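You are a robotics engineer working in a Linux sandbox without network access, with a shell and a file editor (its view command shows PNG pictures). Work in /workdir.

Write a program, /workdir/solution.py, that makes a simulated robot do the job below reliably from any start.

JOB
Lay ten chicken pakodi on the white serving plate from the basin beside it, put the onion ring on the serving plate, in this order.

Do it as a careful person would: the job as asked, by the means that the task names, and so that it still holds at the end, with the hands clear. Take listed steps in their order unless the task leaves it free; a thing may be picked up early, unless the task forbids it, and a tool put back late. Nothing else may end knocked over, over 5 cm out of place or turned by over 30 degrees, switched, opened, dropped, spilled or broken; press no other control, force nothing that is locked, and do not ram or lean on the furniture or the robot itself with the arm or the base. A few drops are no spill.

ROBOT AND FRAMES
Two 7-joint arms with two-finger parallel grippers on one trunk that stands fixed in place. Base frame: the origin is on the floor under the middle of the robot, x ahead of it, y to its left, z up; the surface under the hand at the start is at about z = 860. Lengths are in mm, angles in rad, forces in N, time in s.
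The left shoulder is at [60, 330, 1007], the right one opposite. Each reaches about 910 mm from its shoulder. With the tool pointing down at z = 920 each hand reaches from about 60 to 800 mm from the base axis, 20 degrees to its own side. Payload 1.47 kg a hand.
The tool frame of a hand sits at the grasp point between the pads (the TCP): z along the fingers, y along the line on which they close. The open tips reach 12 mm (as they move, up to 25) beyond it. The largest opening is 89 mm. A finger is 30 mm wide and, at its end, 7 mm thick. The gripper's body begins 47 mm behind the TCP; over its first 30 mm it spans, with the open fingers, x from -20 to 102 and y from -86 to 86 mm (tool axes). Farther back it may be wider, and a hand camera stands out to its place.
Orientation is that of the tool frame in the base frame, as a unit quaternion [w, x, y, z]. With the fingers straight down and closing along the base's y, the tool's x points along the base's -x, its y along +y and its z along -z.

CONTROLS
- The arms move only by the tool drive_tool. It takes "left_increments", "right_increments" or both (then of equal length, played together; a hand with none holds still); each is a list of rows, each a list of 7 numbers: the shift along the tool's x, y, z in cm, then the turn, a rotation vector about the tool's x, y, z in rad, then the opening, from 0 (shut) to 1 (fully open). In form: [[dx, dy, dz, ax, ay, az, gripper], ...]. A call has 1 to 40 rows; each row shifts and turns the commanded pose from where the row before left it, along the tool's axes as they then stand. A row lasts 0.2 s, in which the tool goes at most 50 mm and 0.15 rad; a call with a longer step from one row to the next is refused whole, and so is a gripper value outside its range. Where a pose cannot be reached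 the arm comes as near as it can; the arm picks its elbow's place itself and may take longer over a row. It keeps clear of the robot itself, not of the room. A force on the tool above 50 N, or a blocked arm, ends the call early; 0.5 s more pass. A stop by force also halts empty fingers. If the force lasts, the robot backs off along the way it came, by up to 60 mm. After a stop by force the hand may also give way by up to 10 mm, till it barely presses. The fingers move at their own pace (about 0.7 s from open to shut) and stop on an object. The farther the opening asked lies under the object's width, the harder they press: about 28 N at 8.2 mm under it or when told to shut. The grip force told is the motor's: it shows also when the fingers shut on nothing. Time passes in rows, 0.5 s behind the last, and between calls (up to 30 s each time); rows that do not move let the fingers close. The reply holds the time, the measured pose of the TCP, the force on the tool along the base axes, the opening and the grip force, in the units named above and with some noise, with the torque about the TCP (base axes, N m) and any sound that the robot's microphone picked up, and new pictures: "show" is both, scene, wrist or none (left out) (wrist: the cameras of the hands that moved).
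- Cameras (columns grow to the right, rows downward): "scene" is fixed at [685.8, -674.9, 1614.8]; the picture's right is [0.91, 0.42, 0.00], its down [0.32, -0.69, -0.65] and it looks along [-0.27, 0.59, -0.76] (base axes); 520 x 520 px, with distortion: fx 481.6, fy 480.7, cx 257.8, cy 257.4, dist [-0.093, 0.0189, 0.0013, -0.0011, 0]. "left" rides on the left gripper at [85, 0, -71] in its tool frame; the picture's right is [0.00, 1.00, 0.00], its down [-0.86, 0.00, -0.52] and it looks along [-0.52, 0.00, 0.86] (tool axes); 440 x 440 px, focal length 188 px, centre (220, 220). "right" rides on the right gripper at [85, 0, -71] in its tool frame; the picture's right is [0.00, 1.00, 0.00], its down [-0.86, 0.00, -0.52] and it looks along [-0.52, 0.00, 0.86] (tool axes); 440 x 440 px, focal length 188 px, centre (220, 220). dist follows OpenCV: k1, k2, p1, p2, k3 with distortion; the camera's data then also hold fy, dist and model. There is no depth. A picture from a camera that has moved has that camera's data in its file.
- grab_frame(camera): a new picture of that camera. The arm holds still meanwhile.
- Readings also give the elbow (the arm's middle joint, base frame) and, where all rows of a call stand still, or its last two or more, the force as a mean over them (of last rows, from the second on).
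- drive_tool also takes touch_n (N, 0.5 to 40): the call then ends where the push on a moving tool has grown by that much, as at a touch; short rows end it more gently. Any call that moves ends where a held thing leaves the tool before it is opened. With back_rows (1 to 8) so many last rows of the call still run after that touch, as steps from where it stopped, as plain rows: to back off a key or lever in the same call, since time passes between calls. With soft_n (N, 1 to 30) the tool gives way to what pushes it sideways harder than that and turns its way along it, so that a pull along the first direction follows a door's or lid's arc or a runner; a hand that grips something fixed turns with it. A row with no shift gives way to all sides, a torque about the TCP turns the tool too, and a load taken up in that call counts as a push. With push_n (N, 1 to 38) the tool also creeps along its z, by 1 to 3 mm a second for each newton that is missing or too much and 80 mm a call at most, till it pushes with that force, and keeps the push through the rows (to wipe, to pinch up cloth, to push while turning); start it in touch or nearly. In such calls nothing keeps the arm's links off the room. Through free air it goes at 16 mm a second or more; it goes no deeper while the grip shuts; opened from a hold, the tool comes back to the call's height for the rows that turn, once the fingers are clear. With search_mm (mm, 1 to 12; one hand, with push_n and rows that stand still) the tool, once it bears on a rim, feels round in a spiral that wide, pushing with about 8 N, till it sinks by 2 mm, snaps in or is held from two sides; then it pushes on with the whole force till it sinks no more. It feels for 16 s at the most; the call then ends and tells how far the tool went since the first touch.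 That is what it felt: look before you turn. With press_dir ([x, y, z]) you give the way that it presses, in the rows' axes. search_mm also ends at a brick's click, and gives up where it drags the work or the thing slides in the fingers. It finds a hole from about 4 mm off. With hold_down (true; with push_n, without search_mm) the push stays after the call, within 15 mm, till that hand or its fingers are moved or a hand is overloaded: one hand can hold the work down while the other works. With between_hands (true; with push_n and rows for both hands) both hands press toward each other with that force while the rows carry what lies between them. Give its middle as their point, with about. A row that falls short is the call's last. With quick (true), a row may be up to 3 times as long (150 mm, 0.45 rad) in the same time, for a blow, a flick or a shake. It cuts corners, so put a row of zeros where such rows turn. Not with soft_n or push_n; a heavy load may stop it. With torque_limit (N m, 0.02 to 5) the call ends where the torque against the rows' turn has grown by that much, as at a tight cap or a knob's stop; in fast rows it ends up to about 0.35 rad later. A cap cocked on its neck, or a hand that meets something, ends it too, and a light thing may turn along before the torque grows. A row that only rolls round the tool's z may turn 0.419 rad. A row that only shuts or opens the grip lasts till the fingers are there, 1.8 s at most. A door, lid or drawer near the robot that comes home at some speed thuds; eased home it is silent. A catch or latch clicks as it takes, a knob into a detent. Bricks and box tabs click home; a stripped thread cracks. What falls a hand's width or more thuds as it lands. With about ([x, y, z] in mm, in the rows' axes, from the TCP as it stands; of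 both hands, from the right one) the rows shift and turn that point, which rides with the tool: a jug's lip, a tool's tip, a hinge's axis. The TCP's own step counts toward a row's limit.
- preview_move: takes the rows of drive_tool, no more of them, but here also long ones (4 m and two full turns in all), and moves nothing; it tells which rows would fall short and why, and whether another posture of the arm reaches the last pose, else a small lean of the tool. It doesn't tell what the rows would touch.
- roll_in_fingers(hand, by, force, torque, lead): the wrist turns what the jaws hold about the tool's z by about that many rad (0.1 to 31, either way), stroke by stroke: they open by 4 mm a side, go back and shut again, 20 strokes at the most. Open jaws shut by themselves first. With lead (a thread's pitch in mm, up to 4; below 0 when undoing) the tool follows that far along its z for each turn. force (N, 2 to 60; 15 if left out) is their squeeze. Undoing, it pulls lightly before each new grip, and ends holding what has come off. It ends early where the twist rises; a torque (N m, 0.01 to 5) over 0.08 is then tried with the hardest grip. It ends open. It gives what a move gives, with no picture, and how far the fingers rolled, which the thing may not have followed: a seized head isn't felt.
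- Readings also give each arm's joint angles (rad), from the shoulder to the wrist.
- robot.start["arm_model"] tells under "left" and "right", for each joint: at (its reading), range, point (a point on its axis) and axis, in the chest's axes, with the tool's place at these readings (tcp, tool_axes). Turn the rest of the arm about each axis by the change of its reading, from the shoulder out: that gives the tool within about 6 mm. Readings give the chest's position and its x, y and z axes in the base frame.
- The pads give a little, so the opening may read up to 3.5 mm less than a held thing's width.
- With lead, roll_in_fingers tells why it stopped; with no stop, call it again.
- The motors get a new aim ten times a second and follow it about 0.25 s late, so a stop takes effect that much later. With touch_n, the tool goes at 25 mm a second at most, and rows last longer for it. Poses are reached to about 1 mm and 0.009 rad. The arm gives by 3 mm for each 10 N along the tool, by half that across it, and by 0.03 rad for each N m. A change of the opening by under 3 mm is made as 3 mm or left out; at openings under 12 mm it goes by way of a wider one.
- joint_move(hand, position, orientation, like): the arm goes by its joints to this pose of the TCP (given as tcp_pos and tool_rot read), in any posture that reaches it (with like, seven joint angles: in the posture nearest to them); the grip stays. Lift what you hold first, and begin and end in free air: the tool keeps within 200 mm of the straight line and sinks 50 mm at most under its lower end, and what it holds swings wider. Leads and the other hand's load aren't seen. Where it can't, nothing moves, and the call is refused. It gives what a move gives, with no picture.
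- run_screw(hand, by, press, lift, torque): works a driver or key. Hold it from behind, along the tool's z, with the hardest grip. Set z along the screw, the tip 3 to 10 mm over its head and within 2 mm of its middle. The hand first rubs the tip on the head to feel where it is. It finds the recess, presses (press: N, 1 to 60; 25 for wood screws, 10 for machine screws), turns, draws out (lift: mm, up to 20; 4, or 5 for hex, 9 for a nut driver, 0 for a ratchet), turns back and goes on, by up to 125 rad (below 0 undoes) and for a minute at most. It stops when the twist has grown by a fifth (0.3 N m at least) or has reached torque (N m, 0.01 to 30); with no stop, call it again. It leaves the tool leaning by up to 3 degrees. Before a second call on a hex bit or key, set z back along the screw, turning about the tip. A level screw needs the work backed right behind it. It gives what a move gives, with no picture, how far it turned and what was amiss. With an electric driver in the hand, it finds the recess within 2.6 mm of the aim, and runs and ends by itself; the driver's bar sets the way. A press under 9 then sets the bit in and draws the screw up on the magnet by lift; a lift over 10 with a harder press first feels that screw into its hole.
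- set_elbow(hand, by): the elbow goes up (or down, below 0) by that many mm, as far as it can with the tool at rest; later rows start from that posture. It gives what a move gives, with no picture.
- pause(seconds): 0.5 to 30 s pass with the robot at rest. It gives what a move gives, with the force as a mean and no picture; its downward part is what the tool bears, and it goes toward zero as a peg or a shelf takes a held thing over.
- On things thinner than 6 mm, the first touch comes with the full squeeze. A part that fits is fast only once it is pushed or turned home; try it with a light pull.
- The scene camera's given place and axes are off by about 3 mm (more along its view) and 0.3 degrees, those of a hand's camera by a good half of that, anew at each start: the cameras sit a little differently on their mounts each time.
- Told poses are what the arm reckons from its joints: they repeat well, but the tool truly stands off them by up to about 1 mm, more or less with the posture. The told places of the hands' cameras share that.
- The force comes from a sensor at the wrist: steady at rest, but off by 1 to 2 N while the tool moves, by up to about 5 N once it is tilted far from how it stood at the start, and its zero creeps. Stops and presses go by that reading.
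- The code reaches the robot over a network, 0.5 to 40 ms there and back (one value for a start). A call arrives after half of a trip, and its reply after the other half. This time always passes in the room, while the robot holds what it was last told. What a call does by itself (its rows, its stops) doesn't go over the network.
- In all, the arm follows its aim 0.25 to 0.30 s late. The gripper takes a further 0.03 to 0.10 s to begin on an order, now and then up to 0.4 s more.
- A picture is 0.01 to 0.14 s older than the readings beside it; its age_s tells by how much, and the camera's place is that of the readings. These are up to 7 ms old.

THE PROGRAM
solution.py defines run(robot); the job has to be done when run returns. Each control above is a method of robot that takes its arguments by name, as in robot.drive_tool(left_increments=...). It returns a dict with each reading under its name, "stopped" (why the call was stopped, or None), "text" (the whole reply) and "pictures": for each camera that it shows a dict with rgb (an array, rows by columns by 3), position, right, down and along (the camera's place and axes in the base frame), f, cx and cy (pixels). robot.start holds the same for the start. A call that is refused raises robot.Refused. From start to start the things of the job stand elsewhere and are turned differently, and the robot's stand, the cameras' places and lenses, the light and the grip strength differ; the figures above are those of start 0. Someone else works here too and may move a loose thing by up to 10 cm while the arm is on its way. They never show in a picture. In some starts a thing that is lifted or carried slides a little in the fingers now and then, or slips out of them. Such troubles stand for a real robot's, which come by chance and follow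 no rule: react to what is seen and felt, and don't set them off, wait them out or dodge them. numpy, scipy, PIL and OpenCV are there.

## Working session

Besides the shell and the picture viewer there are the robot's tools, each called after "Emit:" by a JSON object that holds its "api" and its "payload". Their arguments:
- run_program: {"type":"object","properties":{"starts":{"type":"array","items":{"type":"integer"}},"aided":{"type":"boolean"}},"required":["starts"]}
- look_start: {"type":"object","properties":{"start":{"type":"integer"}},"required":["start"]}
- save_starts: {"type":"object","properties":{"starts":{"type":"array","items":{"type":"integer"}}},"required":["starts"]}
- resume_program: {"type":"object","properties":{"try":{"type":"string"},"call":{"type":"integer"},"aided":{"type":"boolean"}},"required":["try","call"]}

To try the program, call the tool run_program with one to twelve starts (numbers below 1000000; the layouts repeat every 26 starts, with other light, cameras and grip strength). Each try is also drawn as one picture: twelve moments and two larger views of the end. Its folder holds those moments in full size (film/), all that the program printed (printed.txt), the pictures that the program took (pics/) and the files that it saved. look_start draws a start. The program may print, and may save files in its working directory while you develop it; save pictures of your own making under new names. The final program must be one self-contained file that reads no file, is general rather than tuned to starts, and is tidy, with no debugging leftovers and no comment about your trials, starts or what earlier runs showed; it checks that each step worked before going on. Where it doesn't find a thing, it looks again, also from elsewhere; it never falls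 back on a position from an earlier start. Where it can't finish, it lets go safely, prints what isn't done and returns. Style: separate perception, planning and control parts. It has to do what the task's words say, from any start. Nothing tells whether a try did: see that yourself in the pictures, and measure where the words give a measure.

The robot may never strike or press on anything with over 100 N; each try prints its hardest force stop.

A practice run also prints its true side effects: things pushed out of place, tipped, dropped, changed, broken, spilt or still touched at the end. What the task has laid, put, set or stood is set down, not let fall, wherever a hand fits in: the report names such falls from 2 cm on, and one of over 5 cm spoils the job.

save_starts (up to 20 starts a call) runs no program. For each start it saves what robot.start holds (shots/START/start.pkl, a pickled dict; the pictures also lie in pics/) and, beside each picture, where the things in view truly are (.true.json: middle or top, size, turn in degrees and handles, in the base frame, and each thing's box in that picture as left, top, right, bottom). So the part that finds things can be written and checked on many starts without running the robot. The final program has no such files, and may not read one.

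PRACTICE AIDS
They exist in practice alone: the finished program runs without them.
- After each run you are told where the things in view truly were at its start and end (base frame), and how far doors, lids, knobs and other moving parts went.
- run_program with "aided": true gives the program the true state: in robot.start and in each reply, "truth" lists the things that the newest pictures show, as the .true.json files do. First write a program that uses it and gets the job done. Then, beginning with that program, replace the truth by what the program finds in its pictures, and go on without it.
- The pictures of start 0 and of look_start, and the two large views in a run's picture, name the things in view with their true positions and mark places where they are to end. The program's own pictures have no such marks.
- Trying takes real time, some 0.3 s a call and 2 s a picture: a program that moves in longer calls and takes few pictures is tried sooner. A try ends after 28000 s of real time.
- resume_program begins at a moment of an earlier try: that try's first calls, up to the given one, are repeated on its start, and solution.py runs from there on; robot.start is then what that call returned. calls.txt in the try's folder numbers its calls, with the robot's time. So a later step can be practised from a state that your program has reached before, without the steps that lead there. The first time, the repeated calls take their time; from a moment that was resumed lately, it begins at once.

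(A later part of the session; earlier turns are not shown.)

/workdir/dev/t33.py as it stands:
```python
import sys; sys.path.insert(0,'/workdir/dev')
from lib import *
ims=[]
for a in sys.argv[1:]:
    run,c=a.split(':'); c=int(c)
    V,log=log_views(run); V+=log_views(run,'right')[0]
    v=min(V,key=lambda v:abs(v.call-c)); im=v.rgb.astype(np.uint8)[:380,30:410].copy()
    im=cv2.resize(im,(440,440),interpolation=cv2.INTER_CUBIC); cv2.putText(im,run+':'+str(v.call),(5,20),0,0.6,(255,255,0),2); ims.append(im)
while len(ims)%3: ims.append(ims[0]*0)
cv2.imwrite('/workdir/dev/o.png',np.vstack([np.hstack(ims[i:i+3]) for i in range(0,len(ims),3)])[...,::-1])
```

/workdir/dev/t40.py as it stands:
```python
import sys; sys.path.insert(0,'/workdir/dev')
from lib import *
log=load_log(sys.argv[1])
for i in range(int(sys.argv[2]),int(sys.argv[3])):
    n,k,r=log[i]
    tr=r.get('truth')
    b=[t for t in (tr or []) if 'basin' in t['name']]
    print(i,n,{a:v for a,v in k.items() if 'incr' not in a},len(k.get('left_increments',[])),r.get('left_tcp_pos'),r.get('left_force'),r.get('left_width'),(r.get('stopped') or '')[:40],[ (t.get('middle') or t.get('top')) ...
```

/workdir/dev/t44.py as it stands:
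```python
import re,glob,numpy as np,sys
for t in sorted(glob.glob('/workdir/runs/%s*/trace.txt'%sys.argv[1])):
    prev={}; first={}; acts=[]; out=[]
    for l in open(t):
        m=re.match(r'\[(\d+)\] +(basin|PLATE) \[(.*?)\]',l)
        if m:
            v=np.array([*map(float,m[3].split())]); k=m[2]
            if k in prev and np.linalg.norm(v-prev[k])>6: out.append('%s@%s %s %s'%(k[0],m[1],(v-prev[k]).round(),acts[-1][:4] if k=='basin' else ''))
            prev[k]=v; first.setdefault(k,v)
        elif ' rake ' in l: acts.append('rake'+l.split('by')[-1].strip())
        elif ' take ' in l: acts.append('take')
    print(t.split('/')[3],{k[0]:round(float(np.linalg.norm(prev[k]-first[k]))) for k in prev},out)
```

Emit:
{"api": "run_program", "payload": {"starts": [46,48,50,51,52,53,55], "aided": true}}

```text
start 46: the program ran to its end; ended at 922 s after 612 calls; force stops 0; side effects: none; picture: runs/019_start46/film.png
truly, at the start (base frame, mm): serving plate middle [689.0, 406.0, 871.0], turned -85.0 degrees; chicken pakodi middle [742.0, 82.0, 877.0], turned 44.0 degrees; chicken pakodi middle [685.0, 162.0, 875.0], turned -156.0 degrees; chicken pakodi middle [634.0, 90.0, 875.0], turned -49.0 degrees; chicken pakodi middle [716.0, 137.0, 876.0], turned 156.0 degrees; chicken pakodi middle [635.0, 156.0, 876.0], turned -116.0 degrees; chicken pakodi middle [688.0, 81.0, 873.0], turned -8.0 degrees; chicken pakodi middle [672.0, 189.0, 885.0], turned -156.0 degrees; chicken pakodi middle [645.0, 56.0, 879.0], turned 1.0 degrees; chicken pakodi middle [720.0, 103.0, 883.0], turned 56.0 degrees; chicken pakodi middle [661.0, 97.0, 875.0], turned 62.0 degrees; chicken pakodi middle [714.0, 48.0, 880.0], turned 22.0 degrees; chicken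 pakodi middle [738.0, 162.0, 883.0], turned 135.0 degrees; onion ring middle [539.0, -242.0, 887.0], turned -101.0 degrees; onion slice middle [611.0, -151.0, 882.0], turned -145.0 degrees; onion slice middle [627.0, -188.0, 882.0], turned -105.0 degrees
truly, at the end (base frame, mm): serving plate middle [688.0, 404.0, 871.0], turned -85.0 degrees; chicken pakodi middle [691.0, 439.0, 878.0], turned -43.0 degrees; chicken pakodi middle [677.0, 473.0, 880.0], turned 152.0 degrees; chicken pakodi middle [735.0, 438.0, 877.0], turned -2.0 degrees; chicken pakodi middle [679.0, 350.0, 877.0], turned -112.0 degrees; chicken pakodi middle [757.0, 407.0, 881.0], turned -162.0 degrees; chicken pakodi middle [716.0, 405.0, 879.0], turned -111.0 degrees; chicken pakodi middle [677.0, 189.0, 882.0], turned -157.0 degrees; chicken pakodi middle [720.0, 464.0, 882.0], turned 61.0 degrees; chicken pakodi middle [720.0, 359.0, 881.0], turned -160.0 degrees; chicken pakodi middle [751.0, 371.0, 877.0], turned -88.0 degrees; chicken pakodi middle [716.0, 49.0, 879.0], turned 25.0 degrees; chicken pakodi middle [645.0, 428.0, 883.0], turned -177.0 degrees; onion ring middle [655.0, 386.0, 872.0], turned 73.0 degrees; lemon middle [654.0, -401.0, 908.0]; small chopping board middle [615.0, -272.0, 870.0], turned -103.0 degrees
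truly, parts that move: middle table drawer slides from 0 (shut) to 330 (open) mm: 0 at the start, 0 to 0 on the way, 0 at the end
real time 1676, ['191804']

start 48: the program ran to its end; ended at 788 s after 513 calls; force stops 0; side effects: none; picture: runs/019_start48/film.png
truly, at the start (base frame, mm): serving plate middle [636.0, 330.0, 871.0], turned -64.0 degrees; chicken pakodi middle [703.0, -28.0, 877.0], turned 38.0 degrees; chicken pakodi middle [654.0, 58.0, 875.0], turned -162.0 degrees; chicken pakodi middle [596.0, -9.0, 875.0], turned -55.0 degrees; chicken pakodi middle [683.0, 29.0, 876.0], turned 150.0 degrees; chicken pakodi middle [603.0, 56.0, 876.0], turned -122.0 degrees; chicken pakodi middle [649.0, -23.0, 873.0], turned -14.0 degrees; chicken pakodi middle [643.0, 85.0, 885.0], turned -161.0 degrees; chicken pakodi middle [604.0, -44.0, 879.0], turned -4.0 degrees; chicken pakodi middle [683.0, -5.0, 883.0], turned 50.0 degrees; chicken pakodi middle [623.0, -4.0, 875.0], turned 56.0 degrees; chicken pakodi middle [671.0, -59.0, 880.0], turned 16.0 degrees; chicken pakodi middle [707.0, 52.0, 883.0], turned 130.0 degrees; onion ring middle [463.0, -334.0, 887.0], turned -101.0 degrees; onion slice middle [535.0, -243.0, 882.0], turned -145.0 degrees; onion slice middle [551.0, -280.0, 882.0], turned -105.0 degrees
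truly, at the end (base frame, mm): serving plate middle [632.0, 331.0, 871.0], turned -63.0 degrees; chicken pakodi middle [705.0, -29.0, 877.0], turned 30.0 degrees; chicken pakodi middle [693.0, 378.0, 883.0], turned -61.0 degrees; chicken pakodi middle [687.0, 333.0, 877.0], turned 27.0 degrees; chicken pakodi middle [626.0, 392.0, 880.0], turned -110.0 degrees; chicken pakodi middle [652.0, 326.0, 877.0], turned -127.0 degrees; chicken pakodi middle [657.0, 380.0, 874.0], turned -51.0 degrees; chicken pakodi middle [659.0, 279.0, 883.0], turned 149.0 degrees; chicken pakodi middle [702.0, 314.0, 885.0], turned -113.0 degrees; chicken pakodi middle [615.0, 278.0, 881.0], turned 151.0 degrees; chicken pakodi middle [677.0, 356.0, 878.0], turned 136.0 degrees; chicken pakodi middle [670.0, -56.0, 879.0], turned 17.0 degrees; chicken pakodi middle [582.0, 377.0, 887.0], turned -135.0 degrees; onion ring middle [600.0, 332.0, 872.0], turned -33.0 degrees; onion slice middle [541.0, -328.0, 882.0], turned -12.0 degrees; small chopping board middle [539.0, -364.0, 870.0], turned -103.0 degrees
truly, parts that move: middle table drawer slides from 0 (shut) to 330 (open) mm: 0 at the start, 0 to 0 on the way, 0 at the end
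real time 1447, ['188212']

start 50: the program ran to its end; ended at 822 s after 552 calls; force stops 0; side effects: onion ring was dropped, not set down; onion ring was let fall 11 cm into its place; picture: runs/019_start50/film.png
truly, at the start (base frame, mm): serving plate middle [670.0, 400.0, 871.0], turned -90.0 degrees; chicken pakodi middle [733.0, 62.0, 877.0], turned 37.0 degrees; chicken pakodi middle [685.0, 148.0, 875.0], turned -163.0 degrees; chicken pakodi middle [627.0, 83.0, 875.0], turned -56.0 degrees; chicken pakodi middle [714.0, 119.0, 876.0], turned 149.0 degrees; chicken pakodi middle [635.0, 148.0, 876.0], turned -123.0 degrees; chicken pakodi middle [679.0, 67.0, 873.0], turned -15.0 degrees; chicken pakodi middle [676.0, 176.0, 885.0], turned -163.0 degrees; chicken pakodi middle [634.0, 48.0, 879.0], turned -6.0 degrees; chicken pakodi middle [714.0, 85.0, 883.0], turned 49.0 degrees; chicken pakodi middle [654.0, 87.0, 875.0], turned 55.0 degrees; chicken pakodi middle [701.0, 32.0, 880.0], turned 15.0 degrees; chicken pakodi middle [739.0, 142.0, 883.0], turned 128.0 degrees; onion ring middle [556.0, -251.0, 887.0], turned -81.0 degrees; onion slice middle [593.0, -142.0, 882.0], turned -125.0 degrees; pakodi basin middle [681.0, 104.0, 904.0], turned -94.0 degrees
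truly, at the end (base frame, mm): serving plate middle [671.0, 400.0, 871.0], turned -89.0 degrees; chicken pakodi middle [684.0, 348.0, 882.0], turned -135.0 degrees; chicken pakodi middle [646.0, 339.0, 879.0], turned -121.0 degrees; chicken pakodi middle [742.0, 375.0, 883.0], turned -46.0 degrees; chicken pakodi middle [677.0, 420.0, 877.0], turned -159.0 degrees; chicken pakodi middle [728.0, 448.0, 883.0], turned -58.0 degrees; chicken pakodi middle [717.0, 357.0, 876.0], turned 19.0 degrees; chicken pakodi middle [624.0, 454.0, 888.0], turned -125.0 degrees; chicken pakodi middle [695.0, 391.0, 878.0], turned -149.0 degrees; chicken pakodi middle [671.0, 455.0, 879.0], turned -171.0 degrees; chicken pakodi middle [729.0, 404.0, 877.0], turned 86.0 degrees; chicken pakodi middle [695.0, 34.0, 877.0], turned 17.0 degrees; chicken pakodi middle [738.0, 142.0, 882.0], turned 131.0 degrees; onion ring middle [630.0, 386.0, 872.0], turned 21.0 degrees
truly, parts that move: middle table drawer slides from 0 (shut) to 330 (open) mm: 0 at the start, 0 to 0 on the way, 0 at the end
real time 1473, ['188668']

start 51: the program ran to its end; ended at 767 s after 512 calls; force stops 0; side effects: none; picture: runs/019_start51/film.png
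truly, at the start (base frame, mm): serving plate middle [634.0, 351.0, 871.0], turned -87.0 degrees; chicken pakodi middle [704.0, 25.0, 877.0], turned 40.0 degrees; chicken pakodi middle [651.0, 109.0, 875.0], turned -159.0 degrees; chicken pakodi middle [596.0, 39.0, 875.0], turned -52.0 degrees; chicken pakodi middle [681.0, 82.0, 876.0], turned 153.0 degrees; chicken pakodi middle [601.0, 105.0, 876.0], turned -120.0 degrees; chicken pakodi middle [649.0, 28.0, 873.0], turned -11.0 degrees; chicken pakodi middle [639.0, 136.0, 885.0], turned -159.0 degrees; chicken pakodi middle [606.0, 5.0, 879.0], turned -2.0 degrees; chicken pakodi middle [683.0, 48.0, 883.0], turned 53.0 degrees; chicken pakodi middle [623.0, 46.0, 875.0], turned 59.0 degrees; chicken pakodi middle [674.0, -7.0, 880.0], turned 19.0 degrees; chicken pakodi middle [705.0, 106.0, 883.0], turned 132.0 degrees; onion ring middle [480.0, -304.0, 887.0], turned -75.0 degrees; onion slice middle [505.0, -191.0, 882.0], turned -119.0 degrees; onion slice middle [535.0, -216.0, 882.0], turned -79.0 degrees
truly, at the end (base frame, mm): serving plate middle [636.0, 350.0, 871.0], turned -87.0 degrees; chicken pakodi middle [632.0, 310.0, 879.0], turned -4.0 degrees; chicken pakodi middle [666.0, 421.0, 883.0], turned -43.0 degrees; chicken pakodi middle [706.0, 330.0, 882.0], turned -45.0 degrees; chicken pakodi middle [619.0, 402.0, 877.0], turned 121.0 degrees; chicken pakodi middle [666.0, 381.0, 877.0], turned 166.0 degrees; chicken pakodi middle [662.0, 330.0, 874.0], turned 7.0 degrees; chicken pakodi middle [643.0, 132.0, 882.0], turned -161.0 degrees; chicken pakodi middle [712.0, 364.0, 885.0], turned -52.0 degrees; chicken pakodi middle [670.0, 303.0, 881.0], turned -127.0 degrees; chicken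 pakodi middle [687.0, 353.0, 876.0], turned 58.0 degrees; chicken pakodi middle [671.0, -9.0, 877.0], turned 18.0 degrees; chicken pakodi middle [599.0, 283.0, 889.0], turned -105.0 degrees; onion ring middle [608.0, 342.0, 872.0], turned 90.0 degrees; onion slice middle [547.0, -264.0, 882.0], turned 13.0 degrees; onion slice middle [505.0, -191.0, 882.0], turned -119.0 degrees
truly, parts that move: middle table drawer slides from 0 (shut) to 330 (open) mm: 0 at the start, 0 to 0 on the way, 0 at the end
real time 1442, ['191500']

start 52: the program ran to its end; ended at 948 s after 677 calls; force stops 0; side effects: none; picture: runs/019_start52/film.png
truly, at the start (base frame, mm): serving plate middle [612.0, 201.0, 871.0], turned -84.0 degrees; chicken pakodi middle [676.0, -124.0, 877.0], turned 43.0 degrees; chicken pakodi middle [619.0, -43.0, 875.0], turned -157.0 degrees; chicken pakodi middle [567.0, -114.0, 875.0], turned -50.0 degrees; chicken pakodi middle [650.0, -68.0, 876.0], turned 155.0 degrees; chicken pakodi middle [569.0, -48.0, 876.0], turned -117.0 degrees; chicken pakodi middle [621.0, -124.0, 873.0], turned -9.0 degrees; chicken pakodi middle [606.0, -16.0, 885.0], turned -156.0 degrees; chicken pakodi middle [578.0, -148.0, 879.0], turned 1.0 degrees; chicken pakodi middle [654.0, -102.0, 883.0], turned 55.0 degrees; chicken pakodi middle [594.0, -107.0, 875.0], turned 61.0 degrees; chicken pakodi middle [647.0, -157.0, 880.0], turned 21.0 degrees; chicken pakodi middle [673.0, -43.0, 883.0], turned 135.0 degrees; onion ring middle [548.0, -423.0, 887.0], turned -93.0 degrees; pakodi basin middle [619.0, -88.0, 904.0], turned -88.0 degrees; onion slice middle [607.0, -323.0, 882.0], turned -137.0 degrees
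truly, at the end (base frame, mm): serving plate middle [613.0, 201.0, 871.0], turned -84.0 degrees; chicken pakodi middle [631.0, -17.0, 878.0], turned 102.0 degrees; chicken pakodi middle [608.0, 146.0, 877.0], turned -158.0 degrees; chicken pakodi middle [620.0, 273.0, 882.0], turned -12.0 degrees; chicken pakodi middle [644.0, 215.0, 881.0], turned -118.0 degrees; chicken pakodi middle [679.0, 227.0, 881.0], turned -52.0 degrees; chicken pakodi middle [553.0, 211.0, 876.0], turned 53.0 degrees; chicken pakodi middle [542.0, 231.0, 895.0], turned 87.0 degrees; chicken pakodi middle [639.0, 133.0, 885.0], turned -100.0 degrees; chicken pakodi middle [667.0, 177.0, 881.0], turned 92.0 degrees; chicken pakodi middle [635.0, 247.0, 877.0], turned 129.0 degrees; chicken pakodi middle [643.0, -157.0, 878.0], turned 23.0 degrees; chicken pakodi middle [593.0, 243.0, 883.0], turned -148.0 degrees; onion ring middle [586.0, 188.0, 872.0], turned -80.0 degrees; onion slice middle [607.0, -323.0, 882.0], turned -137.0 degrees; onion slice middle [624.0, -406.0, 882.0], turned -5.0 degrees
truly, parts that move: middle table drawer slides from 0 (shut) to 330 (open) mm: 0 at the start, 0 to 0 on the way, 0 at the end
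real time 1725, ['192928']

start 53: the program ran to its end; ended at 820 s after 536 calls; force stops 0; side effects: none; picture: runs/019_start53/film.png
truly, at the start (base frame, mm): serving plate middle [670.0, 200.0, 871.0], turned -90.0 degrees; chicken pakodi middle [698.0, -115.0, 877.0], turned 43.0 degrees; chicken pakodi middle [641.0, -34.0, 875.0], turned -157.0 degrees; chicken pakodi middle [590.0, -106.0, 875.0], turned -50.0 degrees; chicken pakodi middle [673.0, -60.0, 876.0], turned 155.0 degrees; chicken pakodi middle [592.0, -40.0, 876.0], turned -117.0 degrees; chicken pakodi middle [643.0, -116.0, 873.0], turned -9.0 degrees; chicken pakodi middle [629.0, -8.0, 885.0], turned -156.0 degrees; chicken pakodi middle [601.0, -140.0, 879.0], turned 1.0 degrees; chicken pakodi middle [676.0, -94.0, 883.0], turned 55.0 degrees; chicken pakodi middle [617.0, -99.0, 875.0], turned 61.0 degrees; chicken pakodi middle [669.0, -149.0, 880.0], turned 21.0 degrees; chicken pakodi middle [695.0, -35.0, 883.0], turned 135.0 degrees; onion ring middle [514.0, -416.0, 887.0], turned -87.0 degrees; pakodi basin middle [642.0, -79.0, 904.0], turned -88.0 degrees; onion slice middle [562.0, -310.0, 882.0], turned -131.0 degrees
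truly, at the end (base frame, mm): serving plate middle [675.0, 215.0, 871.0], turned -92.0 degrees; chicken pakodi middle [700.0, 284.0, 884.0], turned -13.0 degrees; chicken pakodi middle [750.0, 227.0, 882.0], turned -80.0 degrees; chicken pakodi middle [704.0, 220.0, 876.0], turned -30.0 degrees; chicken pakodi middle [648.0, 272.0, 879.0], turned 133.0 degrees; chicken pakodi middle [654.0, 174.0, 877.0], turned 176.0 degrees; chicken pakodi middle [687.0, 266.0, 879.0], turned -17.0 degrees; chicken pakodi middle [710.0, 161.0, 886.0], turned 138.0 degrees; chicken pakodi middle [719.0, 248.0, 878.0], turned 79.0 degrees; chicken pakodi middle [669.0, 237.0, 878.0], turned -155.0 degrees; chicken pakodi middle [712.0, 197.0, 876.0], turned 13.0 degrees; chicken pakodi middle [666.0, -143.0, 877.0], turned 24.0 degrees; chicken pakodi middle [688.0, -30.0, 882.0], turned 131.0 degrees; onion ring middle [622.0, 229.0, 876.0], turned -41.0 degrees; back burner knob middle [327.0, 645.0, 912.0], turned to 0.0 degrees (shut 0.0, open 150.0); onion slice middle [562.0, -310.0, 882.0], turned -131.0 degrees
truly, parts that move: middle table drawer slides from 0 (shut) to 330 (open) mm: 0 at the start, 0 to 0 on the way, 0 at the end; left table drawer slides from 0 (shut) to 330 (open) mm: 0 at the start, 0 to 0 on the way, 0 at the end; back burner knob turns from 0 (shut) to 150 (open) degrees: 0 at the start, 0 to 0 on the way, 0 at the end
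real time 1522, ['186220']

start 55: the simulator could not run this start; take another
```

```bash
cd /workdir; for s in 46 48 50 51 52 53; do echo "-- $s"; grep -E 'INJECT|PRINT|strays \[\(|left the' runs/019_start$s/trace.txt | cut -c1-130; done; python dev/t44.py 019; tail -32 runs/019_start50/trace.txt | cut -c1-130
```

```text
-- 46
[110] INJECT drop 0.55 [ 715.  255. 1006.] False
[122]   strays [([775.0, 297.0, 869.0], 672)]
[128]   strays [([776.0, 294.0, 869.0], 691)]
[219] INJECT drop 0.58 [ 700.  270. 1005.] False
[231]   strays [([779.0, 310.0, 876.0], 892)]
[237]   strays [([785.0, 311.0, 874.0], 1049)]
[384] INJECT drop 0.5 [ 686.  279. 1005.] False
[396]   strays [([694.0, 243.0, 873.0], 588)]
[402]   strays [([696.0, 243.0, 874.0], 596)]
[421]   strays [([690.0, 245.0, 873.0], 567)]
[440]   strays [([678.0, 245.0, 873.0], 642)]
-- 48
[469] INJECT drop 0.27 [ 488. -144. 1005.] False
-- 50
[295] INJECT drop 0.64 [ 686.  258. 1005.] False
[307]   strays [([677.0, 272.0, 875.0], 1096)]
[313]   strays [([676.0, 272.0, 876.0], 1029)]
[483] INJECT drop 0.3 [ 575.  -46. 1005.] False
[508] INJECT drop 0.99 [ 628.  388. 1004.] False
-- 51
[363]     !! stopped in row 5 (left hand): the held thing left the tool; the commanded p [680.5, 59.9, 951.8]
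-- 52
[172] INJECT drop 0.64 [ 608.  119. 1005.] False
[324] INJECT drop 0.4 [ 660.   24. 1004.] False
[491] INJECT drop 0.26 [ 634.    2. 1005.] False
[620] INJECT drop 0.59 [ 567.  -67. 1005.] False
-- 53
[49] INJECT drop 0.78 [ 697.  170. 1005.] False
[184] INJECT drop 0.73 [ 662.  168. 1005.] False
019_start46 {'P': 2, 'b': 4} []
019_start48 {'P': 4, 'b': 3} []
019_start50 {'P': 1, 'b': 2} []
019_start51 {'P': 2, 'b': 4} []
019_start52 {'P': 2, 'b': 1} []
019_start53 {'P': 18, 'b': 5} ['P@320 [ 4. 15.] ']
[436]   grasp [713. 111. 878.] score 10.0 open 61 lean [0.1  0.09] w 51 at [ -0.  -3. -10.]
[440]     enter lack 0.0
[442]     take True w 47.9
[442]   place r 17 yaw 1.9 lean [0.2  0.11] perch 1
[447]     WIGGLED
[450]     set_down True dz -0.6
[456] PLATE [671.5 401. ] n=10 area 11132
[456] == served 10 (+1) t=714
[464] basin [682.3 105.5] n=2 area 3143
[464] == recount 10 totals [12, 12, 12, 12, 12, 12, 12, 12, 12, 12, 12, 12, 12, 12, 12, 12, 12, 12, 12, 12]
[474]   ring [ 556.2 -251.   879.2] from 4
[474]   grasp [ 556. -251.  887.] score 4.5 open 57 lean [ 0.07 -0.39] w 45 at [-9. -0. -2.]
[478]     enter lack 0.0
[480]     take True w 41.3
[480]   place r 45 yaw -1.3 lean [ 0.13 -0.38] perch 0
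[483] INJECT drop 0.3 [ 575.  -46. 1005.] False
[489] PLATE [671.4 401. ] n=10 area 11154
[499]   ring [592.2 -44.4 860. ] from 4
[499]   grasp [592. -44. 868.] score 10.4 open 57 lean [ 0. -0.] w 45 at [ 0.  0. -4.]
[503]     enter lack 0.0
[505]     take True w 42.3
[505]   place r 45 yaw -0.3 lean [-0.01 -0.  ] perch 0
[508] INJECT drop 0.99 [ 628.  388. 1004.] False
[514] PLATE [671.3 401.2] n=10 area 11145
[524]   ring [629.4 389.  865.5] from 4
[524]   grasp [629. 389. 873.] score 5.1 open 51 lean [-0.13 -0.01] w 46 at [ 5.  0. -2.]
[528]     enter lack 0.0
[530]     take True w 41.6
[530]   place r 44 yaw -0.3 lean [-0.13 -0.01] perch 0
[536]     set_down True dz -2.1
[542] PLATE [671.5 401.2] n=10 area 11135
[552]   ring [630.7 386.1 864.3] from 4
```

```bash
cd /workdir && awk -F'[][]' '$2>=300 && $2<=322' runs/019_start53/trace.txt | cut -c1-130; python dev/t40.py 019_start53 306 316 | cut -c1-150; awk -F'[][]' '$2>=490 && $2<=600' runs/019_start52/trace.txt | grep -vE 'enter|grasp' | cut -c1-110; python dev/t33.py 019_start53:309 019_start53:315 019_start52:560 019_start52:600 019_start52:672 019_start53:532
```

```text
[303]     enter lack 0.0
[305]     take True w 30.4
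[305]   place r 37 yaw 0.4 lean [-0.03  0.13] perch 0
[309]     WIGGLED
[311]     WIGGLED
[314]     set_down True dz 6.4
[316]   DISH AT [674.4117521  214.02674837 860.        ]
[320] PLATE [674.3 214. ] n=6 area 5220
[320] == served 6 (+1) t=498
306 grab_frame {'camera': 'left'} 0 None None None  [] 
307 drive_tool {'touch_n': 1.5} 8 [667.3, 236.4, 919.0] [-0.5, -0.2, 0.1] 30.4 stopped in row 8 (left hand): the force  [] 
308 drive_tool {'touch_n': 6.0} 13 [668.6, 237.2, 919.6] [-0.5, 0.0, 0.1] 30.4  [] 
309 drive_tool {'touch_n': 1.5} 38 [668.8, 237.2, 915.0] [-0.6, 0.0, 0.0] 30.4 stopped in row 9 (left hand): the force  [] 
310 drive_tool {'touch_n': 6.0} 13 [668.0, 236.9, 915.1] [-0.5, -0.3, 0.0] 30.4  [] 
311 drive_tool {'touch_n': 1.5} 34 [668.4, 237.0, 903.1] [-0.7, -0.2, 0.1] 30.0 stopped in row 15 (left hand): the force [] 
312 drive_tool {} 1 [668.4, 237.0, 903.3] [-0.6, -0.1, 0.2] 38.4  [] 
313 drive_tool {} 5 [669.9, 230.1, 962.9] [-0.3, 0.3, -0.3] 38.4  [] 
314 drive_tool {} 10 [626.6, 209.0, 979.3] [-0.9, 0.0, 0.4] 88.8  [] 
315 grab_frame {'camera': 'left'} 0 None None None  [] 
[491] INJECT drop 0.26 [ 634.    2. 1005.] False
[497] PLATE [612.6 202. ] n=10 area 9924
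[497] == served 9 (+0) t=723
[503]   strays []
[509]   strays []
[515]   strays []
[521]   strays []
[527]   strays []
[535] basin [619.1 -85.8] n=3 area 3741
[535]   rake [587. -26. 880.] score 5.1 open 47 lean [ 0. -0.] by [ -9. -33.  -7.]
[550] basin [619.1 -85.6] n=3 area 3691
[556]     take True w 35.9
[556]   place r 66 yaw -0.4 lean [ 0.15 -0.03] perch 14
[561]     WIGGLED
[563]     WIGGLED
[565]     set_down False dz 15.9
[571] PLATE [613.5 201.9] n=8 area 8981
[571]   place r 74 yaw -2.0 lean [-0.25  0.18] perch 0
[575]     WIGGLED
[577]     WIGGLED
[580]     set_down True dz 14.7
[586] PLATE [613.  201.8] n=10 area 11562
[586] == served 10 (+1) t=836
[594] basin [619.1 -85.7] n=2 area 2077
[594] == recount 10 totals [12, 12, 12, 12, 12, 12, 12, 12, 12, 12, 12, 11, 11, 12, 12, 12, 12, 12, 12, 12, 12
```

View /workdir/dev/o.png

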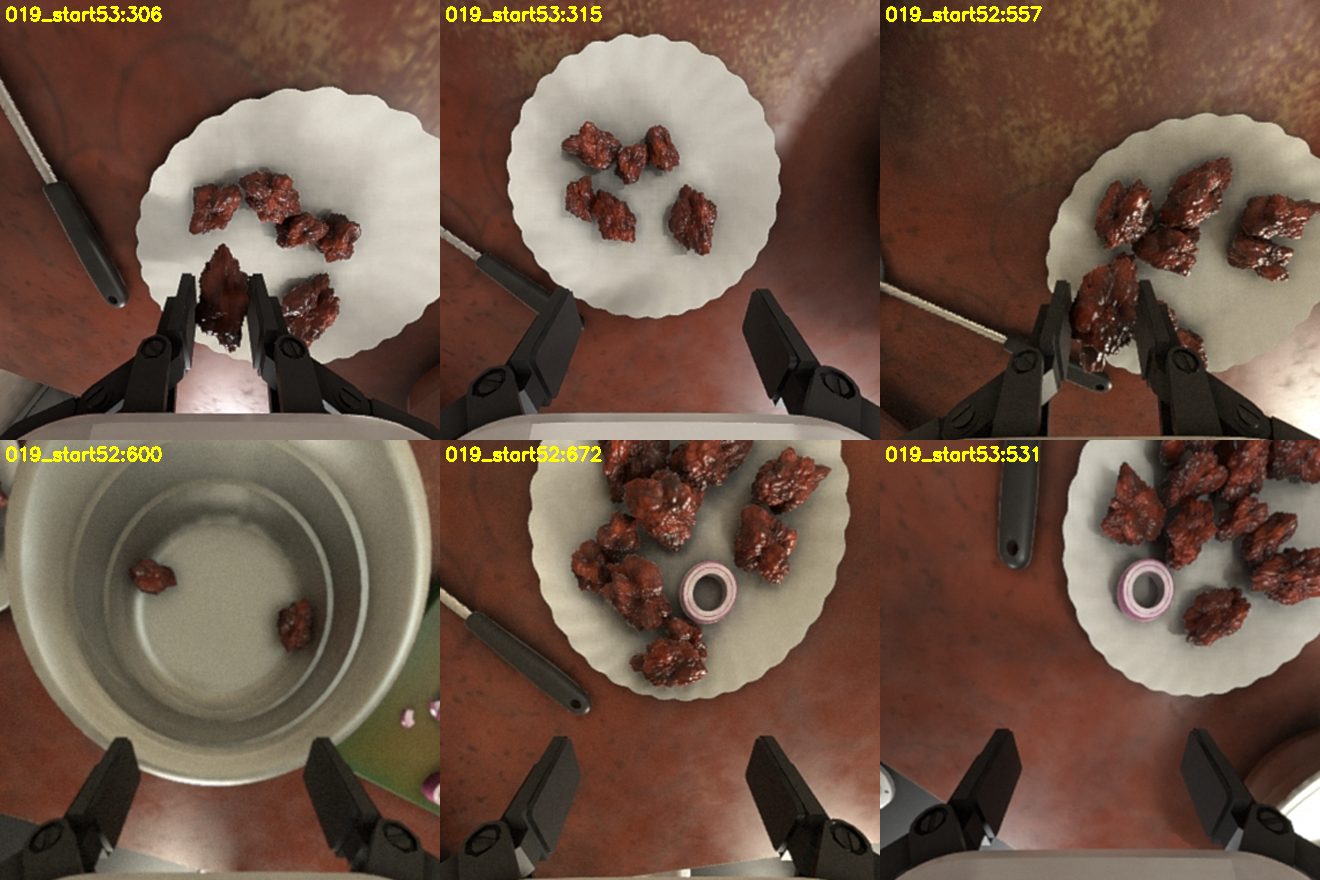

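```bash
cd /workdir && grep -E 'left the' runs/0*/trace.txt | sed 's/stopped in row/row/; s/the held thing left the tool; the commanded p//' | cut -c1-140; grep -c 'take True' runs/01[4-9]*/trace.txt | awk -F: '{s+=$2} END{print s" carries in "NR" runs"}'
```

```text
runs/012_start19/trace.txt:[221]     !! row 16 (left hand): the held thing left the tool; the commanded  [619.3, 284.9, 1005.6]
runs/016_start37/trace.txt:[78]     !! row 4 (left hand):  [636.4, -20.2, 936.3]
runs/018_start40/trace.txt:[383]     !! row 20 (left hand): the held thing left the tool; the commanded  [630.1, 376.7, 1004.5]
runs/018_start41/trace.txt:[304]     !! row 4 (left hand):  [628.8, 28.5, 930.5]
runs/018_start46/trace.txt:[312]     !! row 5 (left hand):  [672.4, 289.6, 931.1]
runs/019_start51/trace.txt:[363]     !! row 5 (left hand):  [680.5, 59.9, 951.8]
360 carries in 31 runs
```

```bash
cd /workdir && cat dev/src/*.py > solution.py && python -c "import solution" && tail -c 400 solution.py | cat -A | tail -4 && grep -nE 'truth|open\(|pickle|trial|debug|start [0-9]|_say' solution.py; wc -l solution.py; cp solution.py dev/final_020.py; rm -rf __pycache__; df -h /workdir | tail -1
```

```text
    with suppress(robot.Refused):$
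        job.leave()$
    if job.undone:$
        print("Not done:", "; ".join(sorted(job.undone)))$
1596 solution.py
/dev/vda        252G  7.2G   74G   9% /
```

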